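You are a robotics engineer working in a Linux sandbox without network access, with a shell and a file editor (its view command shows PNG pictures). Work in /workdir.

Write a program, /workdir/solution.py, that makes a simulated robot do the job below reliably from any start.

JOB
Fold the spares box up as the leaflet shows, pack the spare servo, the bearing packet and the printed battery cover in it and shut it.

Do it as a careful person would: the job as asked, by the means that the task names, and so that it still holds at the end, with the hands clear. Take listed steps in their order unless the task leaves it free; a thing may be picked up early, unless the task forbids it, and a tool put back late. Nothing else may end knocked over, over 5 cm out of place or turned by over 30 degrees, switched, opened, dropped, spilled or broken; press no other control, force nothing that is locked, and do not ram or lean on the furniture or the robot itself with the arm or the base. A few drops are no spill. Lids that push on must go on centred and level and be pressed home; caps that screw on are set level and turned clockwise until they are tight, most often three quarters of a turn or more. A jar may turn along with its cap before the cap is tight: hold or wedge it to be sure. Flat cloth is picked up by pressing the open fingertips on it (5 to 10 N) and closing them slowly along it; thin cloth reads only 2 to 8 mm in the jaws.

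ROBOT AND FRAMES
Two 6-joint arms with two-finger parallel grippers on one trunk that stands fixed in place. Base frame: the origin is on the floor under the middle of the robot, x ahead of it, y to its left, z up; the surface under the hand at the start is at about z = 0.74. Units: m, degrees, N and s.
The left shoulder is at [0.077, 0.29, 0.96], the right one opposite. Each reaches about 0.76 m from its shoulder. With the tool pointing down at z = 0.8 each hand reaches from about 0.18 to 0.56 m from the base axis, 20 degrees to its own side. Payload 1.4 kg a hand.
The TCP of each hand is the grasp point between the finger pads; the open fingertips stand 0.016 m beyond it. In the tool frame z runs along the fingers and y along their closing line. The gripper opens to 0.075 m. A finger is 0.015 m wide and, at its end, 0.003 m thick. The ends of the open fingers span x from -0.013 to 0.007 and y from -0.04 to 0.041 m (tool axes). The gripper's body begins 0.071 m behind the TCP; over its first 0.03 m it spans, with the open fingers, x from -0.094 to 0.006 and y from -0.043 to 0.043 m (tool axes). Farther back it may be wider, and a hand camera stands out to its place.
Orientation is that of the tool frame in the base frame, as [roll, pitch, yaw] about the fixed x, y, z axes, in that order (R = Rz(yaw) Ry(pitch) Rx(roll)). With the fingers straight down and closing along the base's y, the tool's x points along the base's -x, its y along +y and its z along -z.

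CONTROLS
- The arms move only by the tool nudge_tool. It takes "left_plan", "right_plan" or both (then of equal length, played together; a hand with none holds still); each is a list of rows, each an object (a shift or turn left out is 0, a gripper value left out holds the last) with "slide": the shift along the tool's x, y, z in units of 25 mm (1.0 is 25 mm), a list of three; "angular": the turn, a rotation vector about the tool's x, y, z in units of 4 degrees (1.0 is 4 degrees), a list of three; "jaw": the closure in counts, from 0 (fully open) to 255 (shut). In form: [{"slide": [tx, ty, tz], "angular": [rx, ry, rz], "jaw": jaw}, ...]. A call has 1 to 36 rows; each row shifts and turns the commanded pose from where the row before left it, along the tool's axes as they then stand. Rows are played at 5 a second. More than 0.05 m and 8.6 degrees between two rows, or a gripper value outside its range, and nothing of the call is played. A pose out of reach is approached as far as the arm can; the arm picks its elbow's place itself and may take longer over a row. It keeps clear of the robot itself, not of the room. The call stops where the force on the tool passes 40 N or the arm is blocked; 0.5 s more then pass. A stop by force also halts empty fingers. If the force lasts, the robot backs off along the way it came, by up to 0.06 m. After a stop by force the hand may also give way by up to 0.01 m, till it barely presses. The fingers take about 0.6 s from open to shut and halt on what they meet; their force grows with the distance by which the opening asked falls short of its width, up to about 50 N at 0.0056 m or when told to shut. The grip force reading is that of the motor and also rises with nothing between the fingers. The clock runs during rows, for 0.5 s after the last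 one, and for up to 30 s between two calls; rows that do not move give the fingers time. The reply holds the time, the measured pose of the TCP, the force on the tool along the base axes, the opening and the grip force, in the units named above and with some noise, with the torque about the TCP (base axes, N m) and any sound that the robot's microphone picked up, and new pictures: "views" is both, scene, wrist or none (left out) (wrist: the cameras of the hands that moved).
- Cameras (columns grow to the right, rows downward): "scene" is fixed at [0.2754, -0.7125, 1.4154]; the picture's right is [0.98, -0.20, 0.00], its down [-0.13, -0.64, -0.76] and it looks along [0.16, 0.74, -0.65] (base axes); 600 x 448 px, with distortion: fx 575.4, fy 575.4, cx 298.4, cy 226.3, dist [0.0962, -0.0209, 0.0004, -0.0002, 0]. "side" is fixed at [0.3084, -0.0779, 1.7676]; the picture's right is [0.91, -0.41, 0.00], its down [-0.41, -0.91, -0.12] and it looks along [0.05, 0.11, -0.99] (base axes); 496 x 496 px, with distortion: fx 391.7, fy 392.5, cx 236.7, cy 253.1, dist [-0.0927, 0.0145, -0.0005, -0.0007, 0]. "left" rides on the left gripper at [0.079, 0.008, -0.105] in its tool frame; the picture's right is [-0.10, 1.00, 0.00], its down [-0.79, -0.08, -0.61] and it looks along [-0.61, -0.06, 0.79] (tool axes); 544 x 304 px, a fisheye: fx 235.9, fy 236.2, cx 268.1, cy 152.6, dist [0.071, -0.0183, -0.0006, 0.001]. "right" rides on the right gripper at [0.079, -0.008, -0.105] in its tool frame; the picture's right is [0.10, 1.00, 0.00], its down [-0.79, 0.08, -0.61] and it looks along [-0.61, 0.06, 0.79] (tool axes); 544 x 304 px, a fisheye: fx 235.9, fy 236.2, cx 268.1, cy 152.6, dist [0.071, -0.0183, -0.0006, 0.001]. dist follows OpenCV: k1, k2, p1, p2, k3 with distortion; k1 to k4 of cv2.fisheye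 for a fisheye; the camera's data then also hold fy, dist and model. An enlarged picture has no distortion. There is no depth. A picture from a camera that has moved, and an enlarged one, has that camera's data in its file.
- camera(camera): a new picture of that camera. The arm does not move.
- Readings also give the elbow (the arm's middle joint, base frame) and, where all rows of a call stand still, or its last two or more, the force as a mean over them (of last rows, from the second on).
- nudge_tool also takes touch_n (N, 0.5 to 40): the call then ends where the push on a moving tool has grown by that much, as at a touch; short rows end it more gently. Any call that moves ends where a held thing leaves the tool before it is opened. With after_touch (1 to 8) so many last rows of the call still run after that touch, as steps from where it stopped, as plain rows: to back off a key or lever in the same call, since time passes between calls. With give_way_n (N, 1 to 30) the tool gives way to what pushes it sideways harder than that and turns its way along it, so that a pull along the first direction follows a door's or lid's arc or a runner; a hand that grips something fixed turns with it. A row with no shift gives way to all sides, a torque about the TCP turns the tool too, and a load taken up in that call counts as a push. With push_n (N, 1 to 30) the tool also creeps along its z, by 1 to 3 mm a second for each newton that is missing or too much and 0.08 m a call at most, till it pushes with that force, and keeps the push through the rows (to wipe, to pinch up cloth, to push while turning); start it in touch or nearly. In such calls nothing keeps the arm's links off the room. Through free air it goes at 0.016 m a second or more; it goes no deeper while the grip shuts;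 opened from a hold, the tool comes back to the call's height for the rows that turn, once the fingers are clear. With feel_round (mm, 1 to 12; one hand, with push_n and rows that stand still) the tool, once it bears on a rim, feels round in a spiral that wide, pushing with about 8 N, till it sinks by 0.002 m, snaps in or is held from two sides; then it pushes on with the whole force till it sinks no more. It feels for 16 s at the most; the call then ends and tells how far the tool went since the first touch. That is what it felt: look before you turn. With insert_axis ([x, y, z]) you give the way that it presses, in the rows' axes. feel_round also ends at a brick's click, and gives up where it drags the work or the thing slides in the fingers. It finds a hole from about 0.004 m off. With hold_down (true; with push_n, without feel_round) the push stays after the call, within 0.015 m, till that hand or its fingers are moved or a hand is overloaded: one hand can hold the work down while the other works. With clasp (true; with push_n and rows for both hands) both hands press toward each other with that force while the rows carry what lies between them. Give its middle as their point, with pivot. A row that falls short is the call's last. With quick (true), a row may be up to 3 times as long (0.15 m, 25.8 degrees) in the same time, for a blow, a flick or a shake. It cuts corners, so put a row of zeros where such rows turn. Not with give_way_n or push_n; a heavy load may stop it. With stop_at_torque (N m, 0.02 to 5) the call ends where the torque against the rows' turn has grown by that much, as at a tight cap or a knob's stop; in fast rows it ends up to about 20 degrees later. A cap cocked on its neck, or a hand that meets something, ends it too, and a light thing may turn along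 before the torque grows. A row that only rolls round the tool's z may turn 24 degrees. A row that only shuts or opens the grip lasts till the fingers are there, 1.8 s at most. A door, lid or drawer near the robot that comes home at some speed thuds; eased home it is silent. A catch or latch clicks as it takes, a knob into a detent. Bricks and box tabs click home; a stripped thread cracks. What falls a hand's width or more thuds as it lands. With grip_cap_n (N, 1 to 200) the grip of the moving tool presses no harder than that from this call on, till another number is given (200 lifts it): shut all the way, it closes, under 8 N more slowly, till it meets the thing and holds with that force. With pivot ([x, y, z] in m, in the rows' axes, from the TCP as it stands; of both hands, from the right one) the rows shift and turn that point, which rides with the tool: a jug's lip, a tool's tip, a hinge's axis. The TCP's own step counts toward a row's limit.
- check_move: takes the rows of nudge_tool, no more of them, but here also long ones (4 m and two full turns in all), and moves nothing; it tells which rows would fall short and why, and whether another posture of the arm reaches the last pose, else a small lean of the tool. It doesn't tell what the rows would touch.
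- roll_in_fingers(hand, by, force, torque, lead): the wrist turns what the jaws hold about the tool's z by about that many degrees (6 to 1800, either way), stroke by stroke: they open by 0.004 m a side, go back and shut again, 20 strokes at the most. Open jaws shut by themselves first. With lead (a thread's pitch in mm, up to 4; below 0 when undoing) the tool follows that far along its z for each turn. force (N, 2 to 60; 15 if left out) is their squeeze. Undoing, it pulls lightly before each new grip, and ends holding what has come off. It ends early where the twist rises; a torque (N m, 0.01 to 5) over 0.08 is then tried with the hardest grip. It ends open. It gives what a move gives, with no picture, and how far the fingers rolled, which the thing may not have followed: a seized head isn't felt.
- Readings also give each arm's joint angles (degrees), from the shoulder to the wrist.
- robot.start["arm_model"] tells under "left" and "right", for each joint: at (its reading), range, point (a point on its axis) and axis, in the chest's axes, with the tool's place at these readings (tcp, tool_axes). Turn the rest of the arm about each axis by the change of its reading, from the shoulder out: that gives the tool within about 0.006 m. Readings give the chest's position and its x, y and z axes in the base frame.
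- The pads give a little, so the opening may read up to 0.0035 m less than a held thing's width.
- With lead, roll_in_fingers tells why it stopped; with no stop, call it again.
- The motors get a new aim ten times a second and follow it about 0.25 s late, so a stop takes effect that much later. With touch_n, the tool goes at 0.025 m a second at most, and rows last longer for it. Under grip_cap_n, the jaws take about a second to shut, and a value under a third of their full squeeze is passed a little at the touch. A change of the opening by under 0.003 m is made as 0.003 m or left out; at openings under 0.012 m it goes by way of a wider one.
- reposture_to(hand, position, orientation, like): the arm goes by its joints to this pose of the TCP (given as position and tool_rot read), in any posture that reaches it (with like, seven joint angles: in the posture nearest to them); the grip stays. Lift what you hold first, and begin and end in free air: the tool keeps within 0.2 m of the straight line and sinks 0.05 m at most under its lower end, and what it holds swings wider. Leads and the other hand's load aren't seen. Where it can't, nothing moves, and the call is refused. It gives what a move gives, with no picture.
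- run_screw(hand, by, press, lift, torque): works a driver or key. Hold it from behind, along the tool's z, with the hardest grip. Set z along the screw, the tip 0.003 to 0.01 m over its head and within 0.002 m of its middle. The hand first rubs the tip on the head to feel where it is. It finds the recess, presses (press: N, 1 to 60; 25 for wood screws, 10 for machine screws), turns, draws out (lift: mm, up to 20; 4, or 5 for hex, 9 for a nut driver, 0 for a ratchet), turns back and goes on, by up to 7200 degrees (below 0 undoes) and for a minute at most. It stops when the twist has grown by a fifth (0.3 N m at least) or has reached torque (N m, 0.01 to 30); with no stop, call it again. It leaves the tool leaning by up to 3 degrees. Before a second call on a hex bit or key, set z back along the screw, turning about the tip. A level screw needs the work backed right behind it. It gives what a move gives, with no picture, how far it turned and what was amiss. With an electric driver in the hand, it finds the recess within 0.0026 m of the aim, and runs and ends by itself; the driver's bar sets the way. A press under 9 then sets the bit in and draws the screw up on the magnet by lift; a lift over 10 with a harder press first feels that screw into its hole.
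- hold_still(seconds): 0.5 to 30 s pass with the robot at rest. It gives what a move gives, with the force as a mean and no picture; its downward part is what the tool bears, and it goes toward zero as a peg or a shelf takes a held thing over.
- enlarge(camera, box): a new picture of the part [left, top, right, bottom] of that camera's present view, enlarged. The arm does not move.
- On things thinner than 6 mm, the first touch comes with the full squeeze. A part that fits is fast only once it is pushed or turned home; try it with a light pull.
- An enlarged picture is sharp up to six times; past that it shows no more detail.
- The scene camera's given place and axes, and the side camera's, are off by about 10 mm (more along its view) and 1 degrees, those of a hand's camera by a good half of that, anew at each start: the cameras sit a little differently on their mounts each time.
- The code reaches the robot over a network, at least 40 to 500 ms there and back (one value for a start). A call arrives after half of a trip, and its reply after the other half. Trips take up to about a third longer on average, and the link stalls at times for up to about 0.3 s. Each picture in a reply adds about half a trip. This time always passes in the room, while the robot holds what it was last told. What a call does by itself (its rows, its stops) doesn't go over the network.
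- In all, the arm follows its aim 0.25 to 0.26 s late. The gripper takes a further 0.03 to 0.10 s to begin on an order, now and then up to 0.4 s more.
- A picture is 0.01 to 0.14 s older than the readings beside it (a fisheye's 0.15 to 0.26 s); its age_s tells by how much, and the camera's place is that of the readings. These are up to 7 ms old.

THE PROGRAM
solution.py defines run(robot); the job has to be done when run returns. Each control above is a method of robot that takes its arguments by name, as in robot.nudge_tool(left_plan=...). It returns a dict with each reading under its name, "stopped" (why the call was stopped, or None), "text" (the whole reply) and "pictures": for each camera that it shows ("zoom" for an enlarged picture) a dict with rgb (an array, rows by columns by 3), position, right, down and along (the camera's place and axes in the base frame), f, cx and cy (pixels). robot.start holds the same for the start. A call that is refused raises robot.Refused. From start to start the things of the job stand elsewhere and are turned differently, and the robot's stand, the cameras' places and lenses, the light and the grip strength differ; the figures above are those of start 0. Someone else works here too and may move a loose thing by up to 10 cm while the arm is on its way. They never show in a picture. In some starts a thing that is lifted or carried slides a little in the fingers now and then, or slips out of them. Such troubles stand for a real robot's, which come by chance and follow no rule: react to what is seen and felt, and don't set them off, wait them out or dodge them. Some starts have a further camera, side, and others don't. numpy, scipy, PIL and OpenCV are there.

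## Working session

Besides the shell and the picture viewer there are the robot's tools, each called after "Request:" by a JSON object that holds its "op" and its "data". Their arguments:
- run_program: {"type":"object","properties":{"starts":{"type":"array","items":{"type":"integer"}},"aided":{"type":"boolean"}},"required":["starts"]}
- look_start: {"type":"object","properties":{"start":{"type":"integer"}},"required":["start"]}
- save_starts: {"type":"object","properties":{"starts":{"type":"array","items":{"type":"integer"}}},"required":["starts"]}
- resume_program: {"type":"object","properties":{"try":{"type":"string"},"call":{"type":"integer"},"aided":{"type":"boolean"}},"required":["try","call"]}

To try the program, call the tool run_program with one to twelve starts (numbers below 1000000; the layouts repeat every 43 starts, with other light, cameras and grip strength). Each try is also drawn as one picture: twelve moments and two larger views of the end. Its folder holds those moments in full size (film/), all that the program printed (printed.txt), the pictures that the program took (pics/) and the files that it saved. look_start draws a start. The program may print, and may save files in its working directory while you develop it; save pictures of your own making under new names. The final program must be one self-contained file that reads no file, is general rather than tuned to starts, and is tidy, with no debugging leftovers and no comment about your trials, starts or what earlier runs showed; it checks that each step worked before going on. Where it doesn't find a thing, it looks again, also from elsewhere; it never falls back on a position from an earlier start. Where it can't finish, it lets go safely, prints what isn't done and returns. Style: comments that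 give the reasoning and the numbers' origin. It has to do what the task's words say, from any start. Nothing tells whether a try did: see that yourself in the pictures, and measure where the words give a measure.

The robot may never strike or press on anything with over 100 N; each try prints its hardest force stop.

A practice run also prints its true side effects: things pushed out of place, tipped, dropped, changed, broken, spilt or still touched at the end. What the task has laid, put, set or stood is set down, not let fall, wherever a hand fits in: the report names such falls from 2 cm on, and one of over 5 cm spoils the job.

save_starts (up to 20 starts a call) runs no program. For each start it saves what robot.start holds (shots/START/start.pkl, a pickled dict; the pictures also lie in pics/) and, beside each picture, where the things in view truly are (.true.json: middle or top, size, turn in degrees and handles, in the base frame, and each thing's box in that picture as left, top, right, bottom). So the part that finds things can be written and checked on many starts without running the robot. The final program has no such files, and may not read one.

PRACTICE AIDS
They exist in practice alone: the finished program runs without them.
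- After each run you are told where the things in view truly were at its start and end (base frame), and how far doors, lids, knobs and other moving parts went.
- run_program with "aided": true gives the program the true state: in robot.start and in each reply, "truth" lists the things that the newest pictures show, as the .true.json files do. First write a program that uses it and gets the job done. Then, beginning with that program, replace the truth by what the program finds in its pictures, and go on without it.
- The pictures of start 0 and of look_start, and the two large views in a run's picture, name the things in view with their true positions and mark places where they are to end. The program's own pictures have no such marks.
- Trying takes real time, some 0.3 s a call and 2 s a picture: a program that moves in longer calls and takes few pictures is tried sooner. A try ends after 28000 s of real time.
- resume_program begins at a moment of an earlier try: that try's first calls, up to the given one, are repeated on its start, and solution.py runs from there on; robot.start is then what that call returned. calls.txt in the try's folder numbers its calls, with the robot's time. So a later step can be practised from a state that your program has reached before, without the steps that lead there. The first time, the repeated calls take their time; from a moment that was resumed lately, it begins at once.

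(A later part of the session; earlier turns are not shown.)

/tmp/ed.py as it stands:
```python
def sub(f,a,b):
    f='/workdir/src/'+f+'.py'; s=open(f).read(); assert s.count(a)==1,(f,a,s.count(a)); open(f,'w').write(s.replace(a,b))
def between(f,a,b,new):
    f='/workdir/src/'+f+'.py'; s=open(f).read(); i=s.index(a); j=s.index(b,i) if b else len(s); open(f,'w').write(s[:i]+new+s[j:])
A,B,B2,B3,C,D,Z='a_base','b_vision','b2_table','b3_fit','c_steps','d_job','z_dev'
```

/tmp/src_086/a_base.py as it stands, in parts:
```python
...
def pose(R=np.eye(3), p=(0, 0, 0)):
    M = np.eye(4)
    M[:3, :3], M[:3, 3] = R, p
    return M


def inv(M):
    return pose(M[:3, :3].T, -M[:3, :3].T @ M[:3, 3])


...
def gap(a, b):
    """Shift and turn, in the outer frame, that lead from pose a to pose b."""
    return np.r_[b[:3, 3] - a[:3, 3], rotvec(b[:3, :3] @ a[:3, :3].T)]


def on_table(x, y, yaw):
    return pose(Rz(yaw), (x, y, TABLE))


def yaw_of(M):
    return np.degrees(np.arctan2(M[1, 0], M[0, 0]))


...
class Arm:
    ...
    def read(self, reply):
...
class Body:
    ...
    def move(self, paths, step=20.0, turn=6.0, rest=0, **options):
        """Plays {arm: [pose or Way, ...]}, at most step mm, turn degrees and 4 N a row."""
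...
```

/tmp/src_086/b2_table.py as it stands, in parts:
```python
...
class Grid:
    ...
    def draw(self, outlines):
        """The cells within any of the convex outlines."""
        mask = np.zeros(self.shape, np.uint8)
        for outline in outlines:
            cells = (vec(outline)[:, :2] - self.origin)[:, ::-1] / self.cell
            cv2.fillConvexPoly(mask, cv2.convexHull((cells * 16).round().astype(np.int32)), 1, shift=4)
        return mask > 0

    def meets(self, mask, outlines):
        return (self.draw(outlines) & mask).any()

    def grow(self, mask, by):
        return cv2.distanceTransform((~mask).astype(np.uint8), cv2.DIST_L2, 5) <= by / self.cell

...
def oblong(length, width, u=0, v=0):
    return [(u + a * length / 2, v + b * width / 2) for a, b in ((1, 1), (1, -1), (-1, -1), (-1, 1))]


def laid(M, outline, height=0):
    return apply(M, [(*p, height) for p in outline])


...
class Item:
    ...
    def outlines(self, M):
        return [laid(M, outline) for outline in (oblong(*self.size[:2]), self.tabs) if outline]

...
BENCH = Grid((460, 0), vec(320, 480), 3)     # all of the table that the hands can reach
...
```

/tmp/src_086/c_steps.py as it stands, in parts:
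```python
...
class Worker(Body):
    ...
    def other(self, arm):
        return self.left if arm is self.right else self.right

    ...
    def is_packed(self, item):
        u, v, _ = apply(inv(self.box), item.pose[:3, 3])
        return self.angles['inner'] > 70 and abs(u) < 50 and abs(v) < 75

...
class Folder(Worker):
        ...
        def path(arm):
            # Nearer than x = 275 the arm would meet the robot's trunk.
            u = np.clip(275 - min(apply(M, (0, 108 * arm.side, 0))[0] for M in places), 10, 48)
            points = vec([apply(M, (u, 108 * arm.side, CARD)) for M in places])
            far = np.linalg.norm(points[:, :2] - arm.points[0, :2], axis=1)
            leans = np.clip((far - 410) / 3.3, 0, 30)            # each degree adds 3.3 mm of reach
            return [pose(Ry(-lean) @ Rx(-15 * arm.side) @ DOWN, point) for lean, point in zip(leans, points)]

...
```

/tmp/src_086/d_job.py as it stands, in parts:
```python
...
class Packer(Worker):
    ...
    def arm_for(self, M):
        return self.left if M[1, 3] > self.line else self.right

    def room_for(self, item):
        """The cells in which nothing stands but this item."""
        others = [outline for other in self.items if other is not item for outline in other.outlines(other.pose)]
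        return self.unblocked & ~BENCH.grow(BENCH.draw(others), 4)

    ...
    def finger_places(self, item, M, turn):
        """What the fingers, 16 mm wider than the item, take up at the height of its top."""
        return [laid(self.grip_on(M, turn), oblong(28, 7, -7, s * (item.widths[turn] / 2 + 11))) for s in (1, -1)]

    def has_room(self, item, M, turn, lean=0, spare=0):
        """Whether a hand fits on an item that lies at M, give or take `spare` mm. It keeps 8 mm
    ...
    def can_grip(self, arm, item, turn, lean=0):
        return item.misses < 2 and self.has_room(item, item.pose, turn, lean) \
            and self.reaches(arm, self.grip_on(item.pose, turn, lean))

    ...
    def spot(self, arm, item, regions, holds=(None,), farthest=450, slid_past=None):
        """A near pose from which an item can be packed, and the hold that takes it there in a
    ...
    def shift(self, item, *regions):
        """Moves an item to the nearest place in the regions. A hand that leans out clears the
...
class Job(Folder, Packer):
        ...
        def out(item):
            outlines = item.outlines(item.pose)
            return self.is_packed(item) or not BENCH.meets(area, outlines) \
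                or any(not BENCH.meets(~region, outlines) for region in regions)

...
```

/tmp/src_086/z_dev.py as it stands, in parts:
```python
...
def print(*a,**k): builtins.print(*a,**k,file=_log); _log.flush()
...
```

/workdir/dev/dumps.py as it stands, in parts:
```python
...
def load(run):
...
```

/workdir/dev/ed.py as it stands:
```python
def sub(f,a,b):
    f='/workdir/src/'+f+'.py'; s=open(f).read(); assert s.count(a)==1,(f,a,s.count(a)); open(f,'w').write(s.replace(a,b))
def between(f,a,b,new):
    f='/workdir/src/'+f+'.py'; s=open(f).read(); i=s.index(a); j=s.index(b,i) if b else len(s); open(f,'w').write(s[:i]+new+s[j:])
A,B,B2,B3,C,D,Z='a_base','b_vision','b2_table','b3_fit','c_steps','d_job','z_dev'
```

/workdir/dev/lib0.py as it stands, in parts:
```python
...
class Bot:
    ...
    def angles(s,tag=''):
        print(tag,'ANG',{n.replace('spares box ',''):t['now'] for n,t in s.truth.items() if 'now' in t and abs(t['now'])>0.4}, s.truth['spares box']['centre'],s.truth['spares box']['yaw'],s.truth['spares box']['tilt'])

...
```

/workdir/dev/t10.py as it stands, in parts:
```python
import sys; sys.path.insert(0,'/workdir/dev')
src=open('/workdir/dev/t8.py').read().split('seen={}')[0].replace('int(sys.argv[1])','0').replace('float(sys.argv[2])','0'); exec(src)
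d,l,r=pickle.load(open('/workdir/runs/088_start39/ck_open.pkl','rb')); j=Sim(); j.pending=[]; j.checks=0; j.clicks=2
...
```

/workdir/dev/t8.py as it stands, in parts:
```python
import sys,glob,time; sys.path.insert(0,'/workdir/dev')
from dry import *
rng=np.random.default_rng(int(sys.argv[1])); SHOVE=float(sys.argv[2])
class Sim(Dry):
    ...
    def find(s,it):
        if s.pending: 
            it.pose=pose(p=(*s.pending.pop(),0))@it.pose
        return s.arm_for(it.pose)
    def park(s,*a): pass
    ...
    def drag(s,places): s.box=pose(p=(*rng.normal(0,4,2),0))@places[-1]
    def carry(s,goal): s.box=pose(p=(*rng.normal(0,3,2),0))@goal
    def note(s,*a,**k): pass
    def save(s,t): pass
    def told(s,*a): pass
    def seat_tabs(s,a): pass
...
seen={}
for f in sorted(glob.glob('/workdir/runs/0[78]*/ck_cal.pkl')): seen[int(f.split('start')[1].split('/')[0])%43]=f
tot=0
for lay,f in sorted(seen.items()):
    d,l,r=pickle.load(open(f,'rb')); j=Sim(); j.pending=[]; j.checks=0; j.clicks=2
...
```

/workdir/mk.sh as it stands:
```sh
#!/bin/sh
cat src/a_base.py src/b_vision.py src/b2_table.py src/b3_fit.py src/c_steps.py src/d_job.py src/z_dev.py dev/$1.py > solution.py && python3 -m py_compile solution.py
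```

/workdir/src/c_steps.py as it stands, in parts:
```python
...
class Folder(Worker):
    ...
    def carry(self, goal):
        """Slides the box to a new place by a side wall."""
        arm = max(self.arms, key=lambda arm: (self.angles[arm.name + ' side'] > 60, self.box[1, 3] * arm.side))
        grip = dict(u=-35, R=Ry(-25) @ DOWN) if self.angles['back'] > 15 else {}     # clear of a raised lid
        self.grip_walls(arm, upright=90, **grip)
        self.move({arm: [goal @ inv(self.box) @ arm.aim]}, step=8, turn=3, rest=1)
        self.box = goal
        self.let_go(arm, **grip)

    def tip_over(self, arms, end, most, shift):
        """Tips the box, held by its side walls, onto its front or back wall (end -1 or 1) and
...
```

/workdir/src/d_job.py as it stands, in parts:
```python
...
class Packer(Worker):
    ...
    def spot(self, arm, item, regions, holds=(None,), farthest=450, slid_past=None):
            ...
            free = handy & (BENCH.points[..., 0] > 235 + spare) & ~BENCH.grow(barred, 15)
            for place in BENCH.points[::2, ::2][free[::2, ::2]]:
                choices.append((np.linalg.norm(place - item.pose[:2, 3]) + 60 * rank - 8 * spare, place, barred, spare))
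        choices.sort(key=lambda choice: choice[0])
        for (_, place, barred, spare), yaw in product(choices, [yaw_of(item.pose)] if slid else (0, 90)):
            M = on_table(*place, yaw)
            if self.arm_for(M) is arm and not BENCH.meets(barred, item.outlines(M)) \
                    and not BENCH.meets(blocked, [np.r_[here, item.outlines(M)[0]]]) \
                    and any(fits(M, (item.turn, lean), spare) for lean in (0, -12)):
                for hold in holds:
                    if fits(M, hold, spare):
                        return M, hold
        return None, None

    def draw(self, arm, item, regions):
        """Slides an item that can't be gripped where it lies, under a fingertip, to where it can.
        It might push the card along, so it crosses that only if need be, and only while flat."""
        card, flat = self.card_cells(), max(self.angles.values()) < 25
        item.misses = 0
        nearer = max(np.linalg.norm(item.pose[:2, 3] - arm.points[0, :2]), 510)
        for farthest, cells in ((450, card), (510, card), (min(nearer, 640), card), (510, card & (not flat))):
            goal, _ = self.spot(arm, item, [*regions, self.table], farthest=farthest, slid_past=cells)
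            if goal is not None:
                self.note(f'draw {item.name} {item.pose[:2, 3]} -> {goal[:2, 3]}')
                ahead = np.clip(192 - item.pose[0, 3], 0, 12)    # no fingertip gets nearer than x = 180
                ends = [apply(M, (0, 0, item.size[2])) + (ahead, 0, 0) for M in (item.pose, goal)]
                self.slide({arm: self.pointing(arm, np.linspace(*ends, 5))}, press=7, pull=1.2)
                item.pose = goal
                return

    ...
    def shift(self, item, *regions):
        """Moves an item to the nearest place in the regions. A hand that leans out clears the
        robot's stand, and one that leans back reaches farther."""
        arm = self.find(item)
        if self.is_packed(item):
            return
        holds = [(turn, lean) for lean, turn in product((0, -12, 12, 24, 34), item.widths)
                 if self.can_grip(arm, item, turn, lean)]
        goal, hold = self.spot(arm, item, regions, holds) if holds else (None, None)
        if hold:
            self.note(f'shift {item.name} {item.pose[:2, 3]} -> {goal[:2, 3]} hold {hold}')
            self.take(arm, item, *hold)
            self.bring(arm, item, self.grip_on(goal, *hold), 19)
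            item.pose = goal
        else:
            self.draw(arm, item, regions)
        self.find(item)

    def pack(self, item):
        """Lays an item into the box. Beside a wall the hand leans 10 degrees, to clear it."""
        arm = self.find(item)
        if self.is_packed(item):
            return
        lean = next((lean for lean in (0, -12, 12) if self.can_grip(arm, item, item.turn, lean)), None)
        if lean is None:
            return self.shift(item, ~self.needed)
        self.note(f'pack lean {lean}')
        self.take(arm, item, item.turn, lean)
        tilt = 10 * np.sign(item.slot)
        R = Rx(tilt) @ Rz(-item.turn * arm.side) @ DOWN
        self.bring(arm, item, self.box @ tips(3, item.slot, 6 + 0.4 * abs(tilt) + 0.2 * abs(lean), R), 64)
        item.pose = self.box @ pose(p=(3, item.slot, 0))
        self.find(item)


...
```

```bash
cd /tmp && python3 - <<'E'
from ed import *
sub(D,'''    def pack(self, item):
        """Lays an item into the box. Beside a wall the hand leans 10 degrees, to clear it."""
        arm = self.find(item)
        if self.is_packed(item):
            return
        lean = next((lean for lean in (0, -12, 12) if self.can_grip(arm, item, item.turn, lean)), None)
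        if lean is None:
            return self.shift(item, ~self.needed)
''','''    def make_room(self, item):
        """Slides the box away from an item that is hemmed in beside it, and so much nearer to the
        robot that the hands still reach into it."""
        loose = [outline for other in self.items if not self.is_packed(other) for outline in other.outlines(other.pose)]
        for by in (35, 20):
            goal = on_table(335, self.line - by * self.arm_for(item.pose).side, 0)
            if np.linalg.norm(gap(self.box, goal)[:2]) < 20:
                return
            if not BENCH.meets(BENCH.draw(loose) | ~self.unblocked, [laid(goal, oblong(170, 182, 18))]):
                self.note(f'NOTE room {by}')
                self.park()
                return self.carry(goal)

    def lean_for(self, item):
        """The lean with which a hand can take an item to pack it, or None."""
        arm = self.arm_for(item.pose)
        return next((lean for lean in (0, -12, 12) if self.can_grip(arm, item, item.turn, lean)), None)

    def pack(self, item):
        """Lays an item into the box. Beside a wall the hand leans 10 degrees, to clear it."""
        arm = self.find(item)
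        if self.is_packed(item):
            return
        lean = self.lean_for(item)
        if lean is None:
            self.shift(item, ~self.needed)
            if abs(item.pose[1, 3] - self.box[1, 3]) < 170 and self.lean_for(item) is None:
                self.make_room(item)
            return
''')
sub(C,'''        self.move({arm: [goal @ inv(self.box) @ arm.aim]}, step=8, turn=3, rest=1)
        self.box = goal
''','''        self.move({arm: [goal @ inv(self.box) @ arm.aim]}, step=8, turn=3, rest=1)
        for item in filter(self.is_packed, self.items):
            item.pose = goal @ inv(self.box) @ item.pose
        self.box = goal
''')
E
cd /workdir && python3 - <<'E'
s=open('dev/t8.py').read()
s=s.replace("def carry(s,goal): s.box=pose(p=(*rng.normal(0,3,2),0))@goal","""def carry(s,goal):
        new=pose(p=(*rng.normal(0,3,2),0))@goal
        for it in [i for i in s.items if s.is_packed(i)]: it.pose=new@inv(s.box)@it.pose
        s.box=new; s.out.append(f'C{goal[0,3]:.0f},{goal[1,3]:.0f}')""")
s=s.replace("for lay,f in sorted(seen.items()):","LAYS=[int(a) for a in sys.argv[4].split(',')] if len(sys.argv)>4 else sorted(seen)\nfor lay in LAYS:\n    f=seen[lay]")
s=s.replace("runs/0[78]*/","runs/0[789]*/")
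open('dev/t8.py','w').write(s)
E
nproc; for s in 1 2 3 4; do python3 dev/t8.py $s 0.0 0 39,39,39,39,40,40 > /tmp/t8_$s.txt & done; wait; cat /tmp/t8_[1234].txt | sed 's/!!the servo is in the way/!w/g' | cut -c1-300
```

```text
2
39 7 11s c34 be1 >338,114 se0 >428,96 | C374,-80 se0 >296,66 C295,-80 se0L12 >428,96 C378,-40 | ba0 >box C335,-75 se0 >box be1 >box
39 7 13s c34 be1 >338,114 se0 >428,96 | C374,-80 se0 >284,72 C295,-80 se0L12 >428,96 C378,-40 | ba0 >box C335,-75 se0 >box be1 >box
39 7 11s c34 be1 >338,114 se0 >428,96 | C374,-80 se0 >290,66 C295,-80 se0L12 >428,96 C378,-40 | ba0 >box C335,-75 se0 >box be1 >box
39 15 72s c229 be1 >338,114 se0 >428,96 | C374,-80 DRAW429,94>440,72 DRAW439,80>410,72 DRAW417,72>434,90 DRAW427,89>452,90 DRAW446,88>422,78 !w C295,-80 !w !w !w !w DRAW428,80>452,90 DRAW446,86>416,84 DRAW423,82>446,96 DRAW442,96>416,90 DRAW419,86>446,90 !w C378,-40 | ba0 >box C335,-75 se0 >box b
40 6 3s c242 DRAW586,82>530,108 | C374,-80 se0 >344,102 be1 >428,126 C295,-80 C378,-40 | ba0 >box se0L12 >box be1 >box
40 6 3s c242 DRAW586,82>530,108 | C374,-80 se0 >344,102 be1 >428,126 C295,-80 C378,-40 | ba0 >box se0L12 >box be1 >box
33 moves 48
39 7 12s c34 be1 >338,114 se0 >428,96 | C374,-80 se0 >284,66 C295,-80 se0L12 >428,96 C378,-40 | ba0 >box C335,-75 se0 >box be1 >box
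39 7 10s c34 be1 >338,114 se0 >428,96 | C374,-80 se0 >302,66 C295,-80 se0L12 >428,96 C378,-40 | ba0 >box C335,-75 se0 >box be1 >box
39 16 77s c231 be1 >338,114 se0 >428,96 | C374,-80 DRAW422,99>446,90 DRAW440,91>416,84 DRAW423,85>452,84 DRAW443,83>416,84 DRAW426,84>452,84 !w C295,-80 DRAW447,84>416,84 !w !w !w !w DRAW422,82>446,90 DRAW440,86>410,90 DRAW416,92>446,90 DRAW438,93>410,90 DRAW415,91>440,90 !w C378,-40 | ba0 >box C
39 35 22s c318 be1 >338,114 se0 >428,96 | C374,-80 DRAW430,96>410,78 DRAW416,82>440,90 DRAW433,88>404,78 DRAW409,81>434,90 DRAW430,87>404,78 !w C295,-80 DRAW409,79>380,72 DRAW386,75>368,48 DRAW374,51>350,42 DRAW357,43>386,72 DRAW386,68>362,48 !w DRAW368,50>386,72 DRAW381,68>362,48 DRAW365,53>386,72 
40 6 2s c242 DRAW586,82>530,108 | C374,-80 se0 >344,102 be1 >428,126 C295,-80 C378,-40 | ba0 >box se0L12 >box be1 >box
40 6 2s c242 DRAW586,82>530,108 | C374,-80 se0 >344,102 be1 >428,126 C295,-80 C378,-40 | ba0 >box se0L12 >box be1 >box
33 moves 77
39 16 77s c235 be1 >338,114 se0 >428,96 | C374,-80 DRAW423,95>446,84 DRAW441,86>416,84 DRAW421,83>446,78 DRAW438,78>410,84 DRAW417,82>446,84 !w C295,-80 DRAW442,83>416,84 !w !w !w !w DRAW423,83>446,96 DRAW440,94>410,90 DRAW420,90>446,96 DRAW440,97>410,90 DRAW414,91>440,96 !w C378,-40 | ba0 >box C
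39 7 11s c34 be1 >338,114 se0 >428,96 | C374,-80 se0 >314,66 C295,-80 se0L12 >428,96 C378,-40 | ba0 >box C335,-75 se0 >box be1 >box
39 7 10s c34 be1 >338,114 se0 >428,96 | C374,-80 se0 >290,66 C295,-80 se0L12 >428,96 C378,-40 | ba0 >box C335,-75 se0 >box be1 >box
39 16 40s c228 be1 >338,114 se0 >428,96 | C374,-80 DRAW429,90>410,72 DRAW412,74>434,90 DRAW428,87>452,96 DRAW448,98>446,72 DRAW446,80>416,78 !w C295,-80 !w !w !w !w DRAW422,82>446,96 DRAW439,93>374,54 DRAW378,60>416,90 DRAW413,86>440,96 DRAW433,95>374,54 !w se0 >428,96 C378,-40 | ba0 >box C335,-7
40 6 1s c242 DRAW586,82>530,108 | C374,-80 se0 >344,102 be1 >428,126 C295,-80 C378,-40 | ba0 >box se0L12 >box be1 >box
40 6 1s c242 DRAW586,82>530,108 | C374,-80 se0 >344,102 be1 >428,126 C295,-80 C378,-40 | ba0 >box se0L12 >box be1 >box
33 moves 58
39 7 1s c34 be1 >338,114 se0 >428,96 | C374,-80 se0 >314,66 C295,-80 se0L12 >428,96 C378,-40 | ba0 >box se0 >box be1 >box
39 7 12s c34 be1 >338,114 se0 >428,96 | C374,-80 se0 >296,66 C295,-80 se0L12 >428,96 C378,-40 | ba0 >box C335,-75 se0 >box be1 >box
39 7 12s c34 be1 >338,114 se0 >428,96 | C374,-80 se0 >290,66 C295,-80 se0L12 >428,96 C378,-40 | ba0 >box C335,-75 se0 >box be1 >box
39 16 70s c238 be1 >338,114 se0 >428,96 | C374,-80 DRAW426,99>440,78 DRAW439,84>416,72 DRAW421,75>446,84 DRAW440,84>416,72 DRAW423,75>446,90 !w C295,-80 DRAW443,86>416,84 !w !w !w !w DRAW425,85>452,90 DRAW446,90>422,84 DRAW428,85>452,96 DRAW449,94>422,90 DRAW426,92>452,90 !w C378,-40 | ba0 >box C
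40 6 4s c242 DRAW586,82>530,108 | C374,-80 se0 >344,102 be1 >428,126 C295,-80 C378,-40 | ba0 >box se0L12 >box be1 >box
40 6 4s c242 DRAW586,82>530,108 | C374,-80 se0 >344,102 be1 >428,126 C295,-80 C378,-40 | ba0 >box se0L12 >box be1 >box
33 moves 49
```

```bash
cd /workdir && sed -n '/def fold_up/,/def on_wall/p;/def crease_flap/,/def on_lid/p' src/c_steps.py; grep -n "wing" src/b_vision.py | head
```

```text
    def fold_up(self, arm, name, u, hinge, depth, length, most, lean, extra):
        """Folds a panel, `length` long and from v = -hinge to depth mm farther out, up and over.

        A crease yields at about 1 N mm for each mm of its length; that sets the push."""

        def finger(angle, radius, tilt, along=0.0, across=0.0, down=0.0, width=OPEN):
            c, s = cos(angle), sin(angle)
            R = Rx(tilt) @ Ry(-lean * np.clip(angle / 90 - 0.5, 0, 1)) @ DOWN
            return self.way(arm, (u, -hinge - radius * c, radius * s), R, width, -width / 2,
                            (0, along * c + across * s, across * c - along * s - down))

        def lifted():
            """One stroke that pushes against the flat panel's edge and takes it up by friction.
            The flatter the finger stands on the table, the more of the 1.6 mm edge it gets."""
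            self.move({arm: [finger(14, depth + 10, 3)]})
            self.move({arm: [finger(0, depth + 7, 3), finger(0, depth + 7, 3, down=6)]}, step=3)
            self.move({arm: [finger(0, depth, 3, along=11, down=6), finger(0, depth, 3, along=11)]}, step=2)
            self.move({arm: [finger(a, depth, np.interp(a, (12, 33), (3, 26)), along=np.interp(a, (16, 33), (11, 7)),
                                    across=length / depth * min(a / 18, 1))
                             for a in (2, 4, 6, 8, 10, 12, 14, 17, 21, 26, 33)]}, turn=8)
            self.note('stroke', arm)
            # Slipped off, the finger follows its 7 N some 28 mm; on the edge, 7 to 17 mm.
            if arm.lag < 22:
                return True
            self.move({arm: [finger(40, depth + 20, 15)]})
            return False

        self.travel({arm: [finger(40, depth + 45, 3)]})
        if self.angles[name] > 25:       # a nearly flat panel is measured up to 10 degrees too high
            below = np.clip(self.angles[name] - 25, 3, 40)
            self.move({arm: [finger(below, depth + 14, 15), finger(below, depth - 8, 25), finger(45, depth - 8, 25)]}, step=8)
        elif not any(lifted() for _ in range(6)):
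            self.travel({arm: [finger(60, depth + 45, 25)]})
            return
        radius = depth - 10
        self.move({arm: [finger(a, radius, np.interp(a, (130, 170), (25, 15)), width=20,
                                across=1.1 * length / radius + extra * np.clip((a - 130) / 25, 0, 1))
                         for a in np.linspace(55, most, 12)]}, step=7, rest=3)
        self.note('most', arm)
        # Let go quickly, the panel would swing 6 degrees farther, and friction would keep it there.
        release = [most - 20, 135, *np.arange(25, -21, -3) + rest_of(most)]
        self.move({arm: [finger(a, radius + 2, 25, width=20) for a in release] + [finger(60, depth + 45, 25)]}, step=14)
        self.note('folded', arm)

    def fold_side(self, arm):
        """The last degrees take 7 N more: the ears then meet the base and are bent outward."""
        self.hold(self.other(arm), 10)
        self.fold_up(arm, arm.name + ' side', 0, 86, 54, 120, 168, 0, 7)
        self.unhold(self.other(arm))

    def fold_wing(self, arm):
        self.hold(self.other(arm), 170, lean=5)
        self.fold_up(arm, arm.name + ' wing', 182, 82.4, 47.1, 106, 176, 12, 3)
        self.unhold(self.other(arm))

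    def on_wall(self, arm, side, u, z, width=None, R=ASTRIDE, ear=(0, 0), press=0):
    def crease_flap(self, arm):
        """One hand tips the box, the other gets a finger under the flap and bends it to 100
        degrees. It then rests at 50 and keeps the spring that later holds the lid shut."""
        holder = self.other(arm)

        def spatula(place, force=(0, 0, 0)):
            return self.way(arm, place, Rz(-25) @ Rx(65) @ DOWN, OPEN, -OPEN / 2, force)

        def behind(angle, push=0.0):
            c, s = cos(angle), sin(angle)
            radius, off = np.interp(angle, (20, 90), (36, 33)), np.interp(angle, (20, 45, 90), (11, 18, 16))
            return spatula((232.5 + radius * c + off * s, -50, radius * s - off * c), (-push * s, 0.3 * push, push * (c + 0.5)))

        self.grip_walls(holder)
        upright = holder.aim
        self.move({holder: [self.box @ about((-62, 0, 0), Ry(-7)) @ inv(self.box) @ upright]}, turn=3)
        self.travel({arm: [spatula((230, -130, 90)), spatula((252, -100, 12))]})
        self.move({arm: [spatula((272, -50, 5))]}, step=8, rest=1)
        self.note('under', arm)
        self.move({holder: [upright]}, turn=3)
        self.let_go(holder, upright=90)
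        self.hold(holder, 160, -30, lean=5, width=30)
        for angle in (40, 55, 70, 84, 95):
            self.move({arm: [behind(angle, 2)]}, step=5, rest=2)
        self.note('flap most', arm)
        self.move({arm: [behind(68), behind(45), spatula((262, -105, 25)), spatula((240, -130, 90))]}, step=14)
        self.unhold(holder)

    def on_lid(self, arm, rise, press=0, nearer=0):
26:    wing = [(121, 82.4), (122.5, 93), (128, 102), (138, 111), (152, 120), (172, 129.5),
34:        panels[name + ' wing'] = ('lid', (0, 82.4 * s), (s, 0, 0), [(u, v * s) for u, v in wing])
```

```bash
cd /workdir && cat > dev/t10.py <<'E'
import sys; sys.path.insert(0,'/workdir/dev')
src=open('/workdir/dev/t8.py').read().split('seen={}')[0].replace('int(sys.argv[1])','0').replace('float(sys.argv[2])','0'); exec(src)
d,l,r=pickle.load(open('/workdir/runs/088_start39/ck_front.pkl','rb')); j=Sim(); j.pending=[]; j.checks=0; j.clicks=2
for i,e in zip(j.items,d['items']): i.pose=e['pose']
for k in ('box','angles','table','unblocked','needed','line'): setattr(j,k,d[k])
print(j.box[:2,3],yaw_of(j.box),{k:round(v) for k,v in j.angles.items()})
Job.park(j); s,p=j.items[1:]; yaw=80/9
swept = [oblong(380, 215, 100), oblong(130, 300, 175), oblong(150, 205, 260, -102)]
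j.needed = BENCH.draw([laid(on_table(295, j.line, yaw), outline) for outline in swept])
for by,py in ((-80,114),(-74,114),(-80,110),(-74,110)):
    j.box=on_table(374,by,0); p.pose=on_table(338,py,0)
    print('box',by,'packet',py)
    taken=~j.room_for(s); grips=BENCH.draw(j.finger_places(p,p.pose,90))
    for y in range(84,47,-6):
        row=[]
        for x in range(284,400,12):
            c=''
            for yw in (0,90):
                M=on_table(x,y,yw)
                c+='g' if BENCH.meets(BENCH.grow(grips,4),s.outlines(M)) else 't' if BENCH.meets(BENCH.grow(taken|~j.table,4),s.outlines(M)) else 'n' if BENCH.meets(BENCH.grow(j.needed,4),s.outlines(M)) else 'f' if BENCH.meets(taken,j.finger_places(s,M,0)) else 'O' if j.has_room(s,M,0,0) else 'o' if j.has_room(s,M,0,-12) else '+' if j.has_room(s,M,0,12) else '-'
            row.append(c)
        print(y,' '.join(row))
E
python3 dev/t10.py
```

```text
[374.9 -81.9] 0.3600000000000001 {'base': 0, 'front': 90, 'top': 81, 'inner': 81, 'back': 0, 'lid': 0, 'flap': 0, 'left side': 90, 'left front ear': 90, 'left back ear': 91, 'left wing': 0, 'right side': 90, 'right front ear': 92, 'right back ear': 91, 'right wing': 0}
box -80 packet 114
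84 gg gg gg gg gt gt gg gg gg gg
78 gg gg gg gg tt tt gg gg gg gg
72 gg gg gg gg tt tt gg gg gg gg
66 tO fO fg ft ft ft nt nt ng ng
60 t+ f+ fn fn nn nn nn nn nn nn
54 tn nn nn nn nn nn nn nn nn nn
48 tn nn nn nn nn nn nn nn nn nn
box -74 packet 114
84 gg gg gg gg gt gt gg gg gg gg
78 gg gg gg gg tt tt gg gg gg gg
72 gg gg gg gg tt tt gg gg gg gg
66 t+ f+ fg ft ft ft nt nt ng ng
60 t+ f+ fn fn nn nn nn nn nn nn
54 tn nn nn nn nn nn nn nn nn nn
48 tn nn nn nn nn nn nn nn nn nn
box -80 packet 110
84 gg gg gg gg gt gt gg gg gg gg
78 gg gg gg gg tt tt gg gg gg gg
72 gg gg gg gg tt tt gg gg gg gg
66 tg tg tg tg tt tt tg tg tg ng
60 t+ f+ fg ft nt nt nt nt ng nn
54 tn nn nn nn nn nn nn nn nn nn
48 tn nn nn nn nn nn nn nn nn nn
box -74 packet 110
84 gg gg gg gg gt gt gg gg gg gg
78 gg gg gg gg tt tt gg gg gg gg
72 gg gg gg gg tt tt gg gg gg gg
66 tg tg tg tg tt tt tg tg tg ng
60 t+ f+ fg ft nt nt nt nt ng nn
54 tn nn nn nn nn nn nn nn nn nn
48 tn nn nn nn nn nn nn nn nn nn
```

```bash
cd /tmp && python3 - <<'E'
from ed import *
sub(D,"for lean in (0, -12)):","for lean in (0, -12, 12)[:2 if spare else 3]):")
sub(D,"goal, _ = self.spot(arm, item, [*regions, self.table], farthest","goal, _ = self.spot(arm, item, regions, farthest")
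sub(D,"""        else:
            self.draw(arm, item, regions)
""","""        else:                            # if it can't even be gripped, any better place is a gain
            self.draw(arm, item, regions if holds else [*regions, self.table])
""")
E
cd /workdir; for s in 1 2; do python3 dev/t8.py $s 0.0 0 39,39,39,39,39,39,39,39 > /tmp/t8_$s.txt & done; wait; cat /tmp/t8_[12].txt | sed 's/!!the servo is in the way/!w/g' | cut -c1-200
```

```text
39 7 5s c34 be1 >338,114 se0 >428,96 | C374,-80 se0 >296,66 C295,-80 se0L12 >428,96 C378,-40 | ba0 >box C335,-75 se0 >box be1 >box
39 7 6s c34 be1 >338,114 se0 >428,96 | C374,-80 se0 >284,72 C295,-80 se0L12 >428,96 C378,-40 | ba0 >box C335,-75 se0 >box be1 >box
39 7 6s c34 be1 >338,114 se0 >428,96 | C374,-80 se0L12 >296,60 C295,-80 se0L12 >428,96 C378,-40 | ba0 >box C335,-75 se0 >box be1 >box
39 7 5s c34 be1 >338,114 se0 >428,96 | C374,-80 se0L12 >296,60 C295,-80 se0L12 >428,96 C378,-40 | ba0 >box C335,-75 se0 >box be1 >box
39 7 6s c34 be1 >338,114 se0 >428,96 | C374,-80 se0L12 >296,60 C295,-80 se0L12 >428,96 C378,-40 | ba0 >box C335,-75 se0 >box be1 >box
39 7 0s c34 be1 >338,114 se0 >428,96 | C374,-80 se0L12 >296,60 C295,-80 se0L12 >428,96 C378,-40 | ba0 >box se0 >box be1 >box
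39 7 5s c34 be1 >338,114 se0 >428,96 | C374,-80 se0 >296,60 C295,-80 se0L12 >428,96 C378,-40 | ba0 >box C335,-75 se0 >box be1 >box
39 7 5s c34 be1 >338,114 se0 >428,96 | C374,-80 se0L12 >296,60 C295,-80 se0L12 >428,96 C378,-40 | ba0 >box C335,-75 se0 >box be1 >box
33 moves 56
39 7 5s c34 be1 >338,114 se0 >428,96 | C374,-80 se0L12 >296,60 C295,-80 se0L12 >428,96 C378,-40 | ba0 >box C335,-75 se0 >box be1 >box
39 7 5s c34 be1 >338,114 se0 >428,96 | C374,-80 se0 >302,66 C295,-80 se0L12 >428,96 C378,-40 | ba0 >box C335,-75 se0 >box be1 >box
39 8 5s c39 be1 >338,114 se0 >428,96 | C374,-80 DRAW422,99>446,90 se0L12 >296,60 C295,-80 se0L24 >428,96 C378,-40 | ba0 >box C335,-75 se0 >box be1 >box
39 8 1s c41 be1 >338,114 se0 >428,96 | C374,-80 se0L12 >296,60 C295,-80 se0L12 >428,96 C378,-40 | ba0 >box DRAW430,94>458,96 se0 >box be1 >box
39 8 1s c41 be1 >338,114 se0 >428,96 | C374,-80 se0L12 >296,60 C295,-80 se0L12 >428,96 C378,-40 | ba0 >box DRAW429,95>458,96 se0 >box be1 >box
39 7 6s c34 be1 >338,114 se0 >428,96 | C374,-80 se0 >296,66 C295,-80 se0L12 >428,96 C378,-40 | ba0 >box C335,-75 se0 >box be1 >box
39 8 5s c39 be1 >338,114 se0 >428,96 | C374,-80 se0L12 >296,60 se0L12 >296,60 C295,-80 se0L12 >428,96 C378,-40 | ba0 >box C335,-75 se0 >box be1 >box
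39 8 1s c40 be1 >338,114 se0 >428,96 | C374,-80 se0L12 >290,60 C295,-80 se0L12 >428,96 C378,-40 | ba0 >box DRAW428,94>458,96 C335,-75 se0 >box be1 >box
33 moves 61
```

```bash
cd /workdir && ./mk.sh x17
python3 -c "print([39+43*k for k in (1,2,3,4)],[l+43*5 for l in (31,34,36,37,38,40,41,42)])"
```

```text
[82, 125, 168, 211] [246, 249, 251, 252, 253, 255, 256, 257]
```

Request:
{"op": "run_program", "data": {"starts": [82,125,168,211,246,249,251,252,253,255,256,257], "aided": true}}

```text
start 82: the program ran to its end; ended at 1113 s after 507 calls; force stops 0; side effects: none; picture: runs/089_start82/film.png
truly, at the start (base frame, m): spares box middle [0.391, -0.124, 0.741], turned -105.0 degrees; spare servo middle [0.435, 0.097, 0.75], turned -59.0 degrees; spares box inside top [0.392, -0.124, 0.742], turned -105.0 degrees; bearing packet middle [0.34, 0.097, 0.749], turned 99.0 degrees; printed battery cover middle [0.322, -0.318, 0.749], turned -118.0 degrees; black strap reel middle [0.4, 0.45, 0.755], turned -90.0 degrees; red strap reel middle [0.52, 0.44, 0.755], turned -90.0 degrees; spares box right front ear middle [0.276, -0.209, 0.741], turned to -0.0 degrees (shut 90.0, open 0.0); spares box front wall middle [0.305, -0.101, 0.741], turned to -0.0 degrees (shut 90.0, open 0.0); spares box right side middle [0.361, -0.233, 0.741], turned to -0.0 degrees (shut 90.0, open 0.0); spares box wall top middle [0.277, -0.093, 0.741], turned to -0.0 degrees (shut 90.0, open 0.0); spares box inner wall middle [0.249, -0.085, 0.741], turned to -0.0 degrees (shut 90.0, open 0.0); white tray middle [0.465, 0.255, 0.758], turned -90.0 degrees; spares box right back ear middle [0.447, -0.256, 0.741], turned to 0.0 degrees (shut 90.0, open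 0.0); spares box back wall middle [0.477, -0.148, 0.741], turned to -0.0 degrees (shut 90.0, open 0.0); spares box left front ear middle [0.335, 0.008, 0.741], turned to -0.0 degrees (shut 90.0, open 0.0)
truly, at the end (base frame, m): spares box middle [0.391, -0.037, 0.741], turned -91.0 degrees; spare servo middle [0.395, 0.011, 0.752], turned -4.0 degrees; spares box inside top [0.393, -0.037, 0.742], turned -91.0 degrees; bearing packet middle [0.392, -0.036, 0.751], turned 0.0 degrees; printed battery cover middle [0.393, -0.084, 0.751], turned -92.0 degrees; orange plug middle [0.345, -0.412, 0.746], turned -90.0 degrees; spares box right side middle [0.39, -0.123, 0.768], turned to 90.6 degrees (shut 90.0, open 0.0); spares box right lid wing middle [0.394, -0.118, 0.772], turned to 94.3 degrees (shut 90.0, open 0.0); spares box right front ear middle [0.331, -0.093, 0.767], turned to 89.6 degrees (shut 90.0, open 0.0); white tray middle [0.465, 0.255, 0.758], turned -90.0 degrees; red plug middle [0.435, -0.412, 0.746], turned -90.0 degrees; black strap reel middle [0.4, 0.45, 0.755], turned -90.0 degrees; spares box wall top middle [0.331, -0.036, 0.795], turned to 88.1 degrees (shut 90.0, open 0.0); spares box right back ear middle [0.451, -0.095, 0.767], turned to 89.5 degrees (shut 90.0, open 0.0); spares box front wall middle [0.329, -0.036, 0.768], turned to 89.5 degrees (shut 90.0, open 0.0); spares box inner wall middle [0.334, -0.036, 0.769], turned to 91.1 degrees (shut 90.0, open 0.0)
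truly, parts that move: spares box right front ear turns from 90 (shut) to 0 (open) degrees: -0 at the start, -72.7 to 162.5 on the way, 89.6 at the end; spares box front wall turns from 90 (shut) to 0 (open) degrees: -0 at the start, -0.2 to 90.4 on the way, 89.5 at the end; spares box right side turns from 90 (shut) to 0 (open) degrees: -0 at the start, -0 to 163.1 on the way, 90.6 at the end; spares box wall top turns from 90 (shut) to 0 (open) degrees: -0 at the start, -0.1 to 91.6 on the way, 88.1 at the end; spares box inner wall turns from 90 (shut) to 0 (open) degrees: -0 at the start, -0 to 107.3 on the way, 91.1 at the end; spares box right back ear turns from 90 (shut) to 0 (open) degrees: 0 at the start, -76.5 to 172.1 on the way, 89.5 at the end; spares box back wall turns from 90 (shut) to 0 (open) degrees: -0 at the start, -2.5 to 90.4 on the way, 87.9 at the end; spares box left front ear turns from 90 (shut) to 0 (open) degrees: -0 at the start, -66.7 to 162.8 on the way, 89.6 at the end

start 125: the program ran to its end; ended at 1260 s after 455 calls; force stops 0; side effects: none; picture: runs/089_start125/film.png
truly, at the start (base frame, m): spares box middle [0.391, -0.124, 0.741], turned -105.0 degrees; spare servo middle [0.435, 0.097, 0.75], turned -59.0 degrees; spares box inside top [0.392, -0.124, 0.742], turned -105.0 degrees; bearing packet middle [0.34, 0.097, 0.749], turned 99.0 degrees; printed battery cover middle [0.322, -0.318, 0.749], turned -118.0 degrees; spares box right side middle [0.361, -0.233, 0.741], turned to -0.0 degrees (shut 90.0, open 0.0); spares box right front ear middle [0.276, -0.209, 0.741], turned to -0.0 degrees (shut 90.0, open 0.0); spares box left front ear middle [0.335, 0.008, 0.741], turned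 to -0.0 degrees (shut 90.0, open 0.0); spares box front wall middle [0.305, -0.101, 0.741], turned to -0.0 degrees (shut 90.0, open 0.0); spares box right back ear middle [0.447, -0.256, 0.741], turned to 0.0 degrees (shut 90.0, open 0.0); spares box wall top middle [0.277, -0.093, 0.741], turned to -0.0 degrees (shut 90.0, open 0.0); spares box back wall middle [0.477, -0.148, 0.741], turned to -0.0 degrees (shut 90.0, open 0.0); spares box inner wall middle [0.249, -0.085, 0.741], turned to -0.0 degrees (shut 90.0, open 0.0); spares box left side middle [0.421, -0.015, 0.741], turned to -0.0 degrees (shut 90.0, open 0.0); spares box right lid wing middle [0.536, -0.27, 0.741], turned to 0.0 degrees (shut 90.0, open 0.0); white tray middle [0.465, 0.255, 0.758], turned -90.0 degrees
truly, at the end (base frame, m): spares box middle [0.392, -0.034, 0.741], turned -93.0 degrees; spares box inside top [0.393, -0.034, 0.742], turned -93.0 degrees; bearing packet middle [0.391, -0.033, 0.751], turned -2.0 degrees; printed battery cover middle [0.392, -0.078, 0.751], turned -95.0 degrees; orange plug middle [0.345, -0.412, 0.746], turned -90.0 degrees; spares box right side middle [0.388, -0.12, 0.768], turned to 90.2 degrees (shut 90.0, open 0.0); spares box right lid wing middle [0.391, -0.114, 0.772], turned to 95.4 degrees (shut 90.0, open 0.0); spares box right front ear middle [0.329, -0.088, 0.768], turned to 89.6 degrees (shut 90.0, open 0.0); white tray middle [0.465, 0.255, 0.758], turned -90.0 degrees; red plug middle [0.435, -0.412, 0.746], turned -90.0 degrees; black strap reel middle [0.4, 0.45, 0.755], turned -90.0 degrees; spares box wall top middle [0.332, -0.031, 0.795], turned to 87.2 degrees (shut 90.0, open 0.0); spares box right back ear middle [0.449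, -0.093, 0.768], turned to 89.5 degrees (shut 90.0, open 0.0); spares box front wall middle [0.329, -0.031, 0.768], turned to 89.5 degrees (shut 90.0, open 0.0); spares box inner wall middle [0.334, -0.031, 0.769], turned to 92.1 degrees (shut 90.0, open 0.0); spares box lid middle [0.397, -0.034, 0.792], turned to 95.1 degrees (shut 90.0, open 0.0)
truly, parts that move: spares box right side turns from 90 (shut) to 0 (open) degrees: -0 at the start, -0 to 163.4 on the way, 90.2 at the end; spares box right front ear turns from 90 (shut) to 0 (open) degrees: -0 at the start, -72.6 to 162.2 on the way, 89.6 at the end; spares box left front ear turns from 90 (shut) to 0 (open) degrees: -0 at the start, -65.9 to 162.8 on the way, 89.6 at the end; spares box front wall turns from 90 (shut) to 0 (open) degrees: -0 at the start, -0.1 to 90.4 on the way, 89.5 at the end; spares box right back ear turns from 90 (shut) to 0 (open) degrees: 0 at the start, -76.8 to 172.1 on the way, 89.5 at the end; spares box wall top turns from 90 (shut) to 0 (open) degrees: -0 at the start, -0 to 99.9 on the way, 87.2 at the end; spares box back wall turns from 90 (shut) to 0 (open) degrees: -0 at the start, -1.8 to 90.5 on the way, 87.9 at the end; spares box inner wall turns from 90 (shut) to 0 (open) degrees: -0 at the start, -0 to 106 on the way, 92.1 at the end

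start 168: the program ran to its end; ended at 1203 s after 667 calls; force stops 0; side effects: none; picture: runs/089_start168/film.png
truly, at the start (base frame, m): spares box middle [0.391, -0.124, 0.741], turned -105.0 degrees; spare servo middle [0.435, 0.097, 0.75], turned -59.0 degrees; spares box inside top [0.392, -0.124, 0.742], turned -105.0 degrees; bearing packet middle [0.34, 0.097, 0.749], turned 99.0 degrees; printed battery cover middle [0.322, -0.318, 0.749], turned -118.0 degrees; spares box right side middle [0.361, -0.233, 0.741], turned to -0.0 degrees (shut 90.0, open 0.0); spares box right front ear middle [0.276, -0.209, 0.741], turned to -0.0 degrees (shut 90.0, open 0.0); spares box front wall middle [0.305, -0.101, 0.741], turned to -0.0 degrees (shut 90.0, open 0.0); spares box right back ear middle [0.447, -0.256, 0.741], turned to 0.0 degrees (shut 90.0, open 0.0); spares box wall top middle [0.277, -0.093, 0.741], turned to -0.0 degrees (shut 90.0, open 0.0); spares box inner wall middle [0.249, -0.085, 0.741], turned to -0.0 degrees (shut 90.0, open 0.0); spares box left front ear middle [0.335, 0.008, 0.741], turned to -0.0 degrees (shut 90.0, open 0.0); spares box back wall middle [0.477, -0.148, 0.741], turned to -0.0 degrees (shut 90.0, open 0.0); orange plug middle [0.345, -0.412, 0.746], turned -90.0 degrees; spares box left side middle [0.421, -0.015, 0.741], turned to -0.0 degrees (shut 90.0, open 0.0); spares box right lid wing middle [0.536, -0.27, 0.741], turned to 0.0 degrees (shut 90.0, open 0.0)
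truly, at the end (base frame, m): spares box middle [0.381, -0.035, 0.741], turned -90.0 degrees; spare servo middle [0.385, 0.014, 0.752], turned -1.0 degrees; spares box inside top [0.382, -0.035, 0.742], turned -90.0 degrees; bearing packet middle [0.385, -0.033, 0.751], turned 0.0 degrees; printed battery cover middle [0.386, -0.082, 0.751], turned -91.0 degrees; orange plug middle [0.345, -0.412, 0.746], turned -90.0 degrees; spares box right side middle [0.382, -0.12, 0.768], turned to 90.5 degrees (shut 90.0, open 0.0); spares box right lid wing middle [0.384, -0.115, 0.774], turned to 94.7 degrees (shut 90.0, open 0.0); white tray middle [0.465, 0.255, 0.758], turned -90.0 degrees; red plug middle [0.435, -0.412, 0.746], turned -90.0 degrees; black strap reel middle [0.4, 0.45, 0.755], turned -90.0 degrees; spares box wall top middle [0.321, -0.035, 0.795], turned to 87.3 degrees (shut 90.0, open 0.0); spares box right back ear middle [0.441, -0.091, 0.767], turned to 89.6 degrees (shut 90.0, open 0.0); spares box lid flap middle [0.327, -0.035, 0.771], turned to 87.1 degrees (shut 90.0, open 0.0); spares box front wall middle [0.319, -0.035, 0.768], turned to 89.5 degrees (shut 90.0, open 0.0); spares box inner wall middle [0.324, -0.035, 0.769], turned to 92.0 degrees (shut 90.0, open 0.0)
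truly, parts that move: spares box right side turns from 90 (shut) to 0 (open) degrees: -0 at the start, -0 to 163.3 on the way, 90.5 at the end; spares box right front ear turns from 90 (shut) to 0 (open) degrees: -0 at the start, -73.3 to 162 on the way, 89.6 at the end; spares box front wall turns from 90 (shut) to 0 (open) degrees: -0 at the start, -0.3 to 90.4 on the way, 89.5 at the end; spares box right back ear turns from 90 (shut) to 0 (open) degrees: 0 at the start, -77.5 to 172.1 on the way, 89.6 at the end; spares box wall top turns from 90 (shut) to 0 (open) degrees: -0 at the start, -0 to 97.1 on the way, 87.3 at the end; spares box inner wall turns from 90 (shut) to 0 (open) degrees: -0 at the start, -0 to 108.4 on the way, 92 at the end; spares box left front ear turns from 90 (shut) to 0 (open) degrees: -0 at the start, -71.9 to 162.8 on the way, 89.6 at the end; spares box back wall turns from 90 (shut) to 0 (open) degrees: -0 at the start, -1.7 to 90.5 on the way, 87.8 at the end

start 211: the program ran to its end; ended at 1152 s after 514 calls; force stops 0; side effects: none; picture: runs/089_start211/film.png
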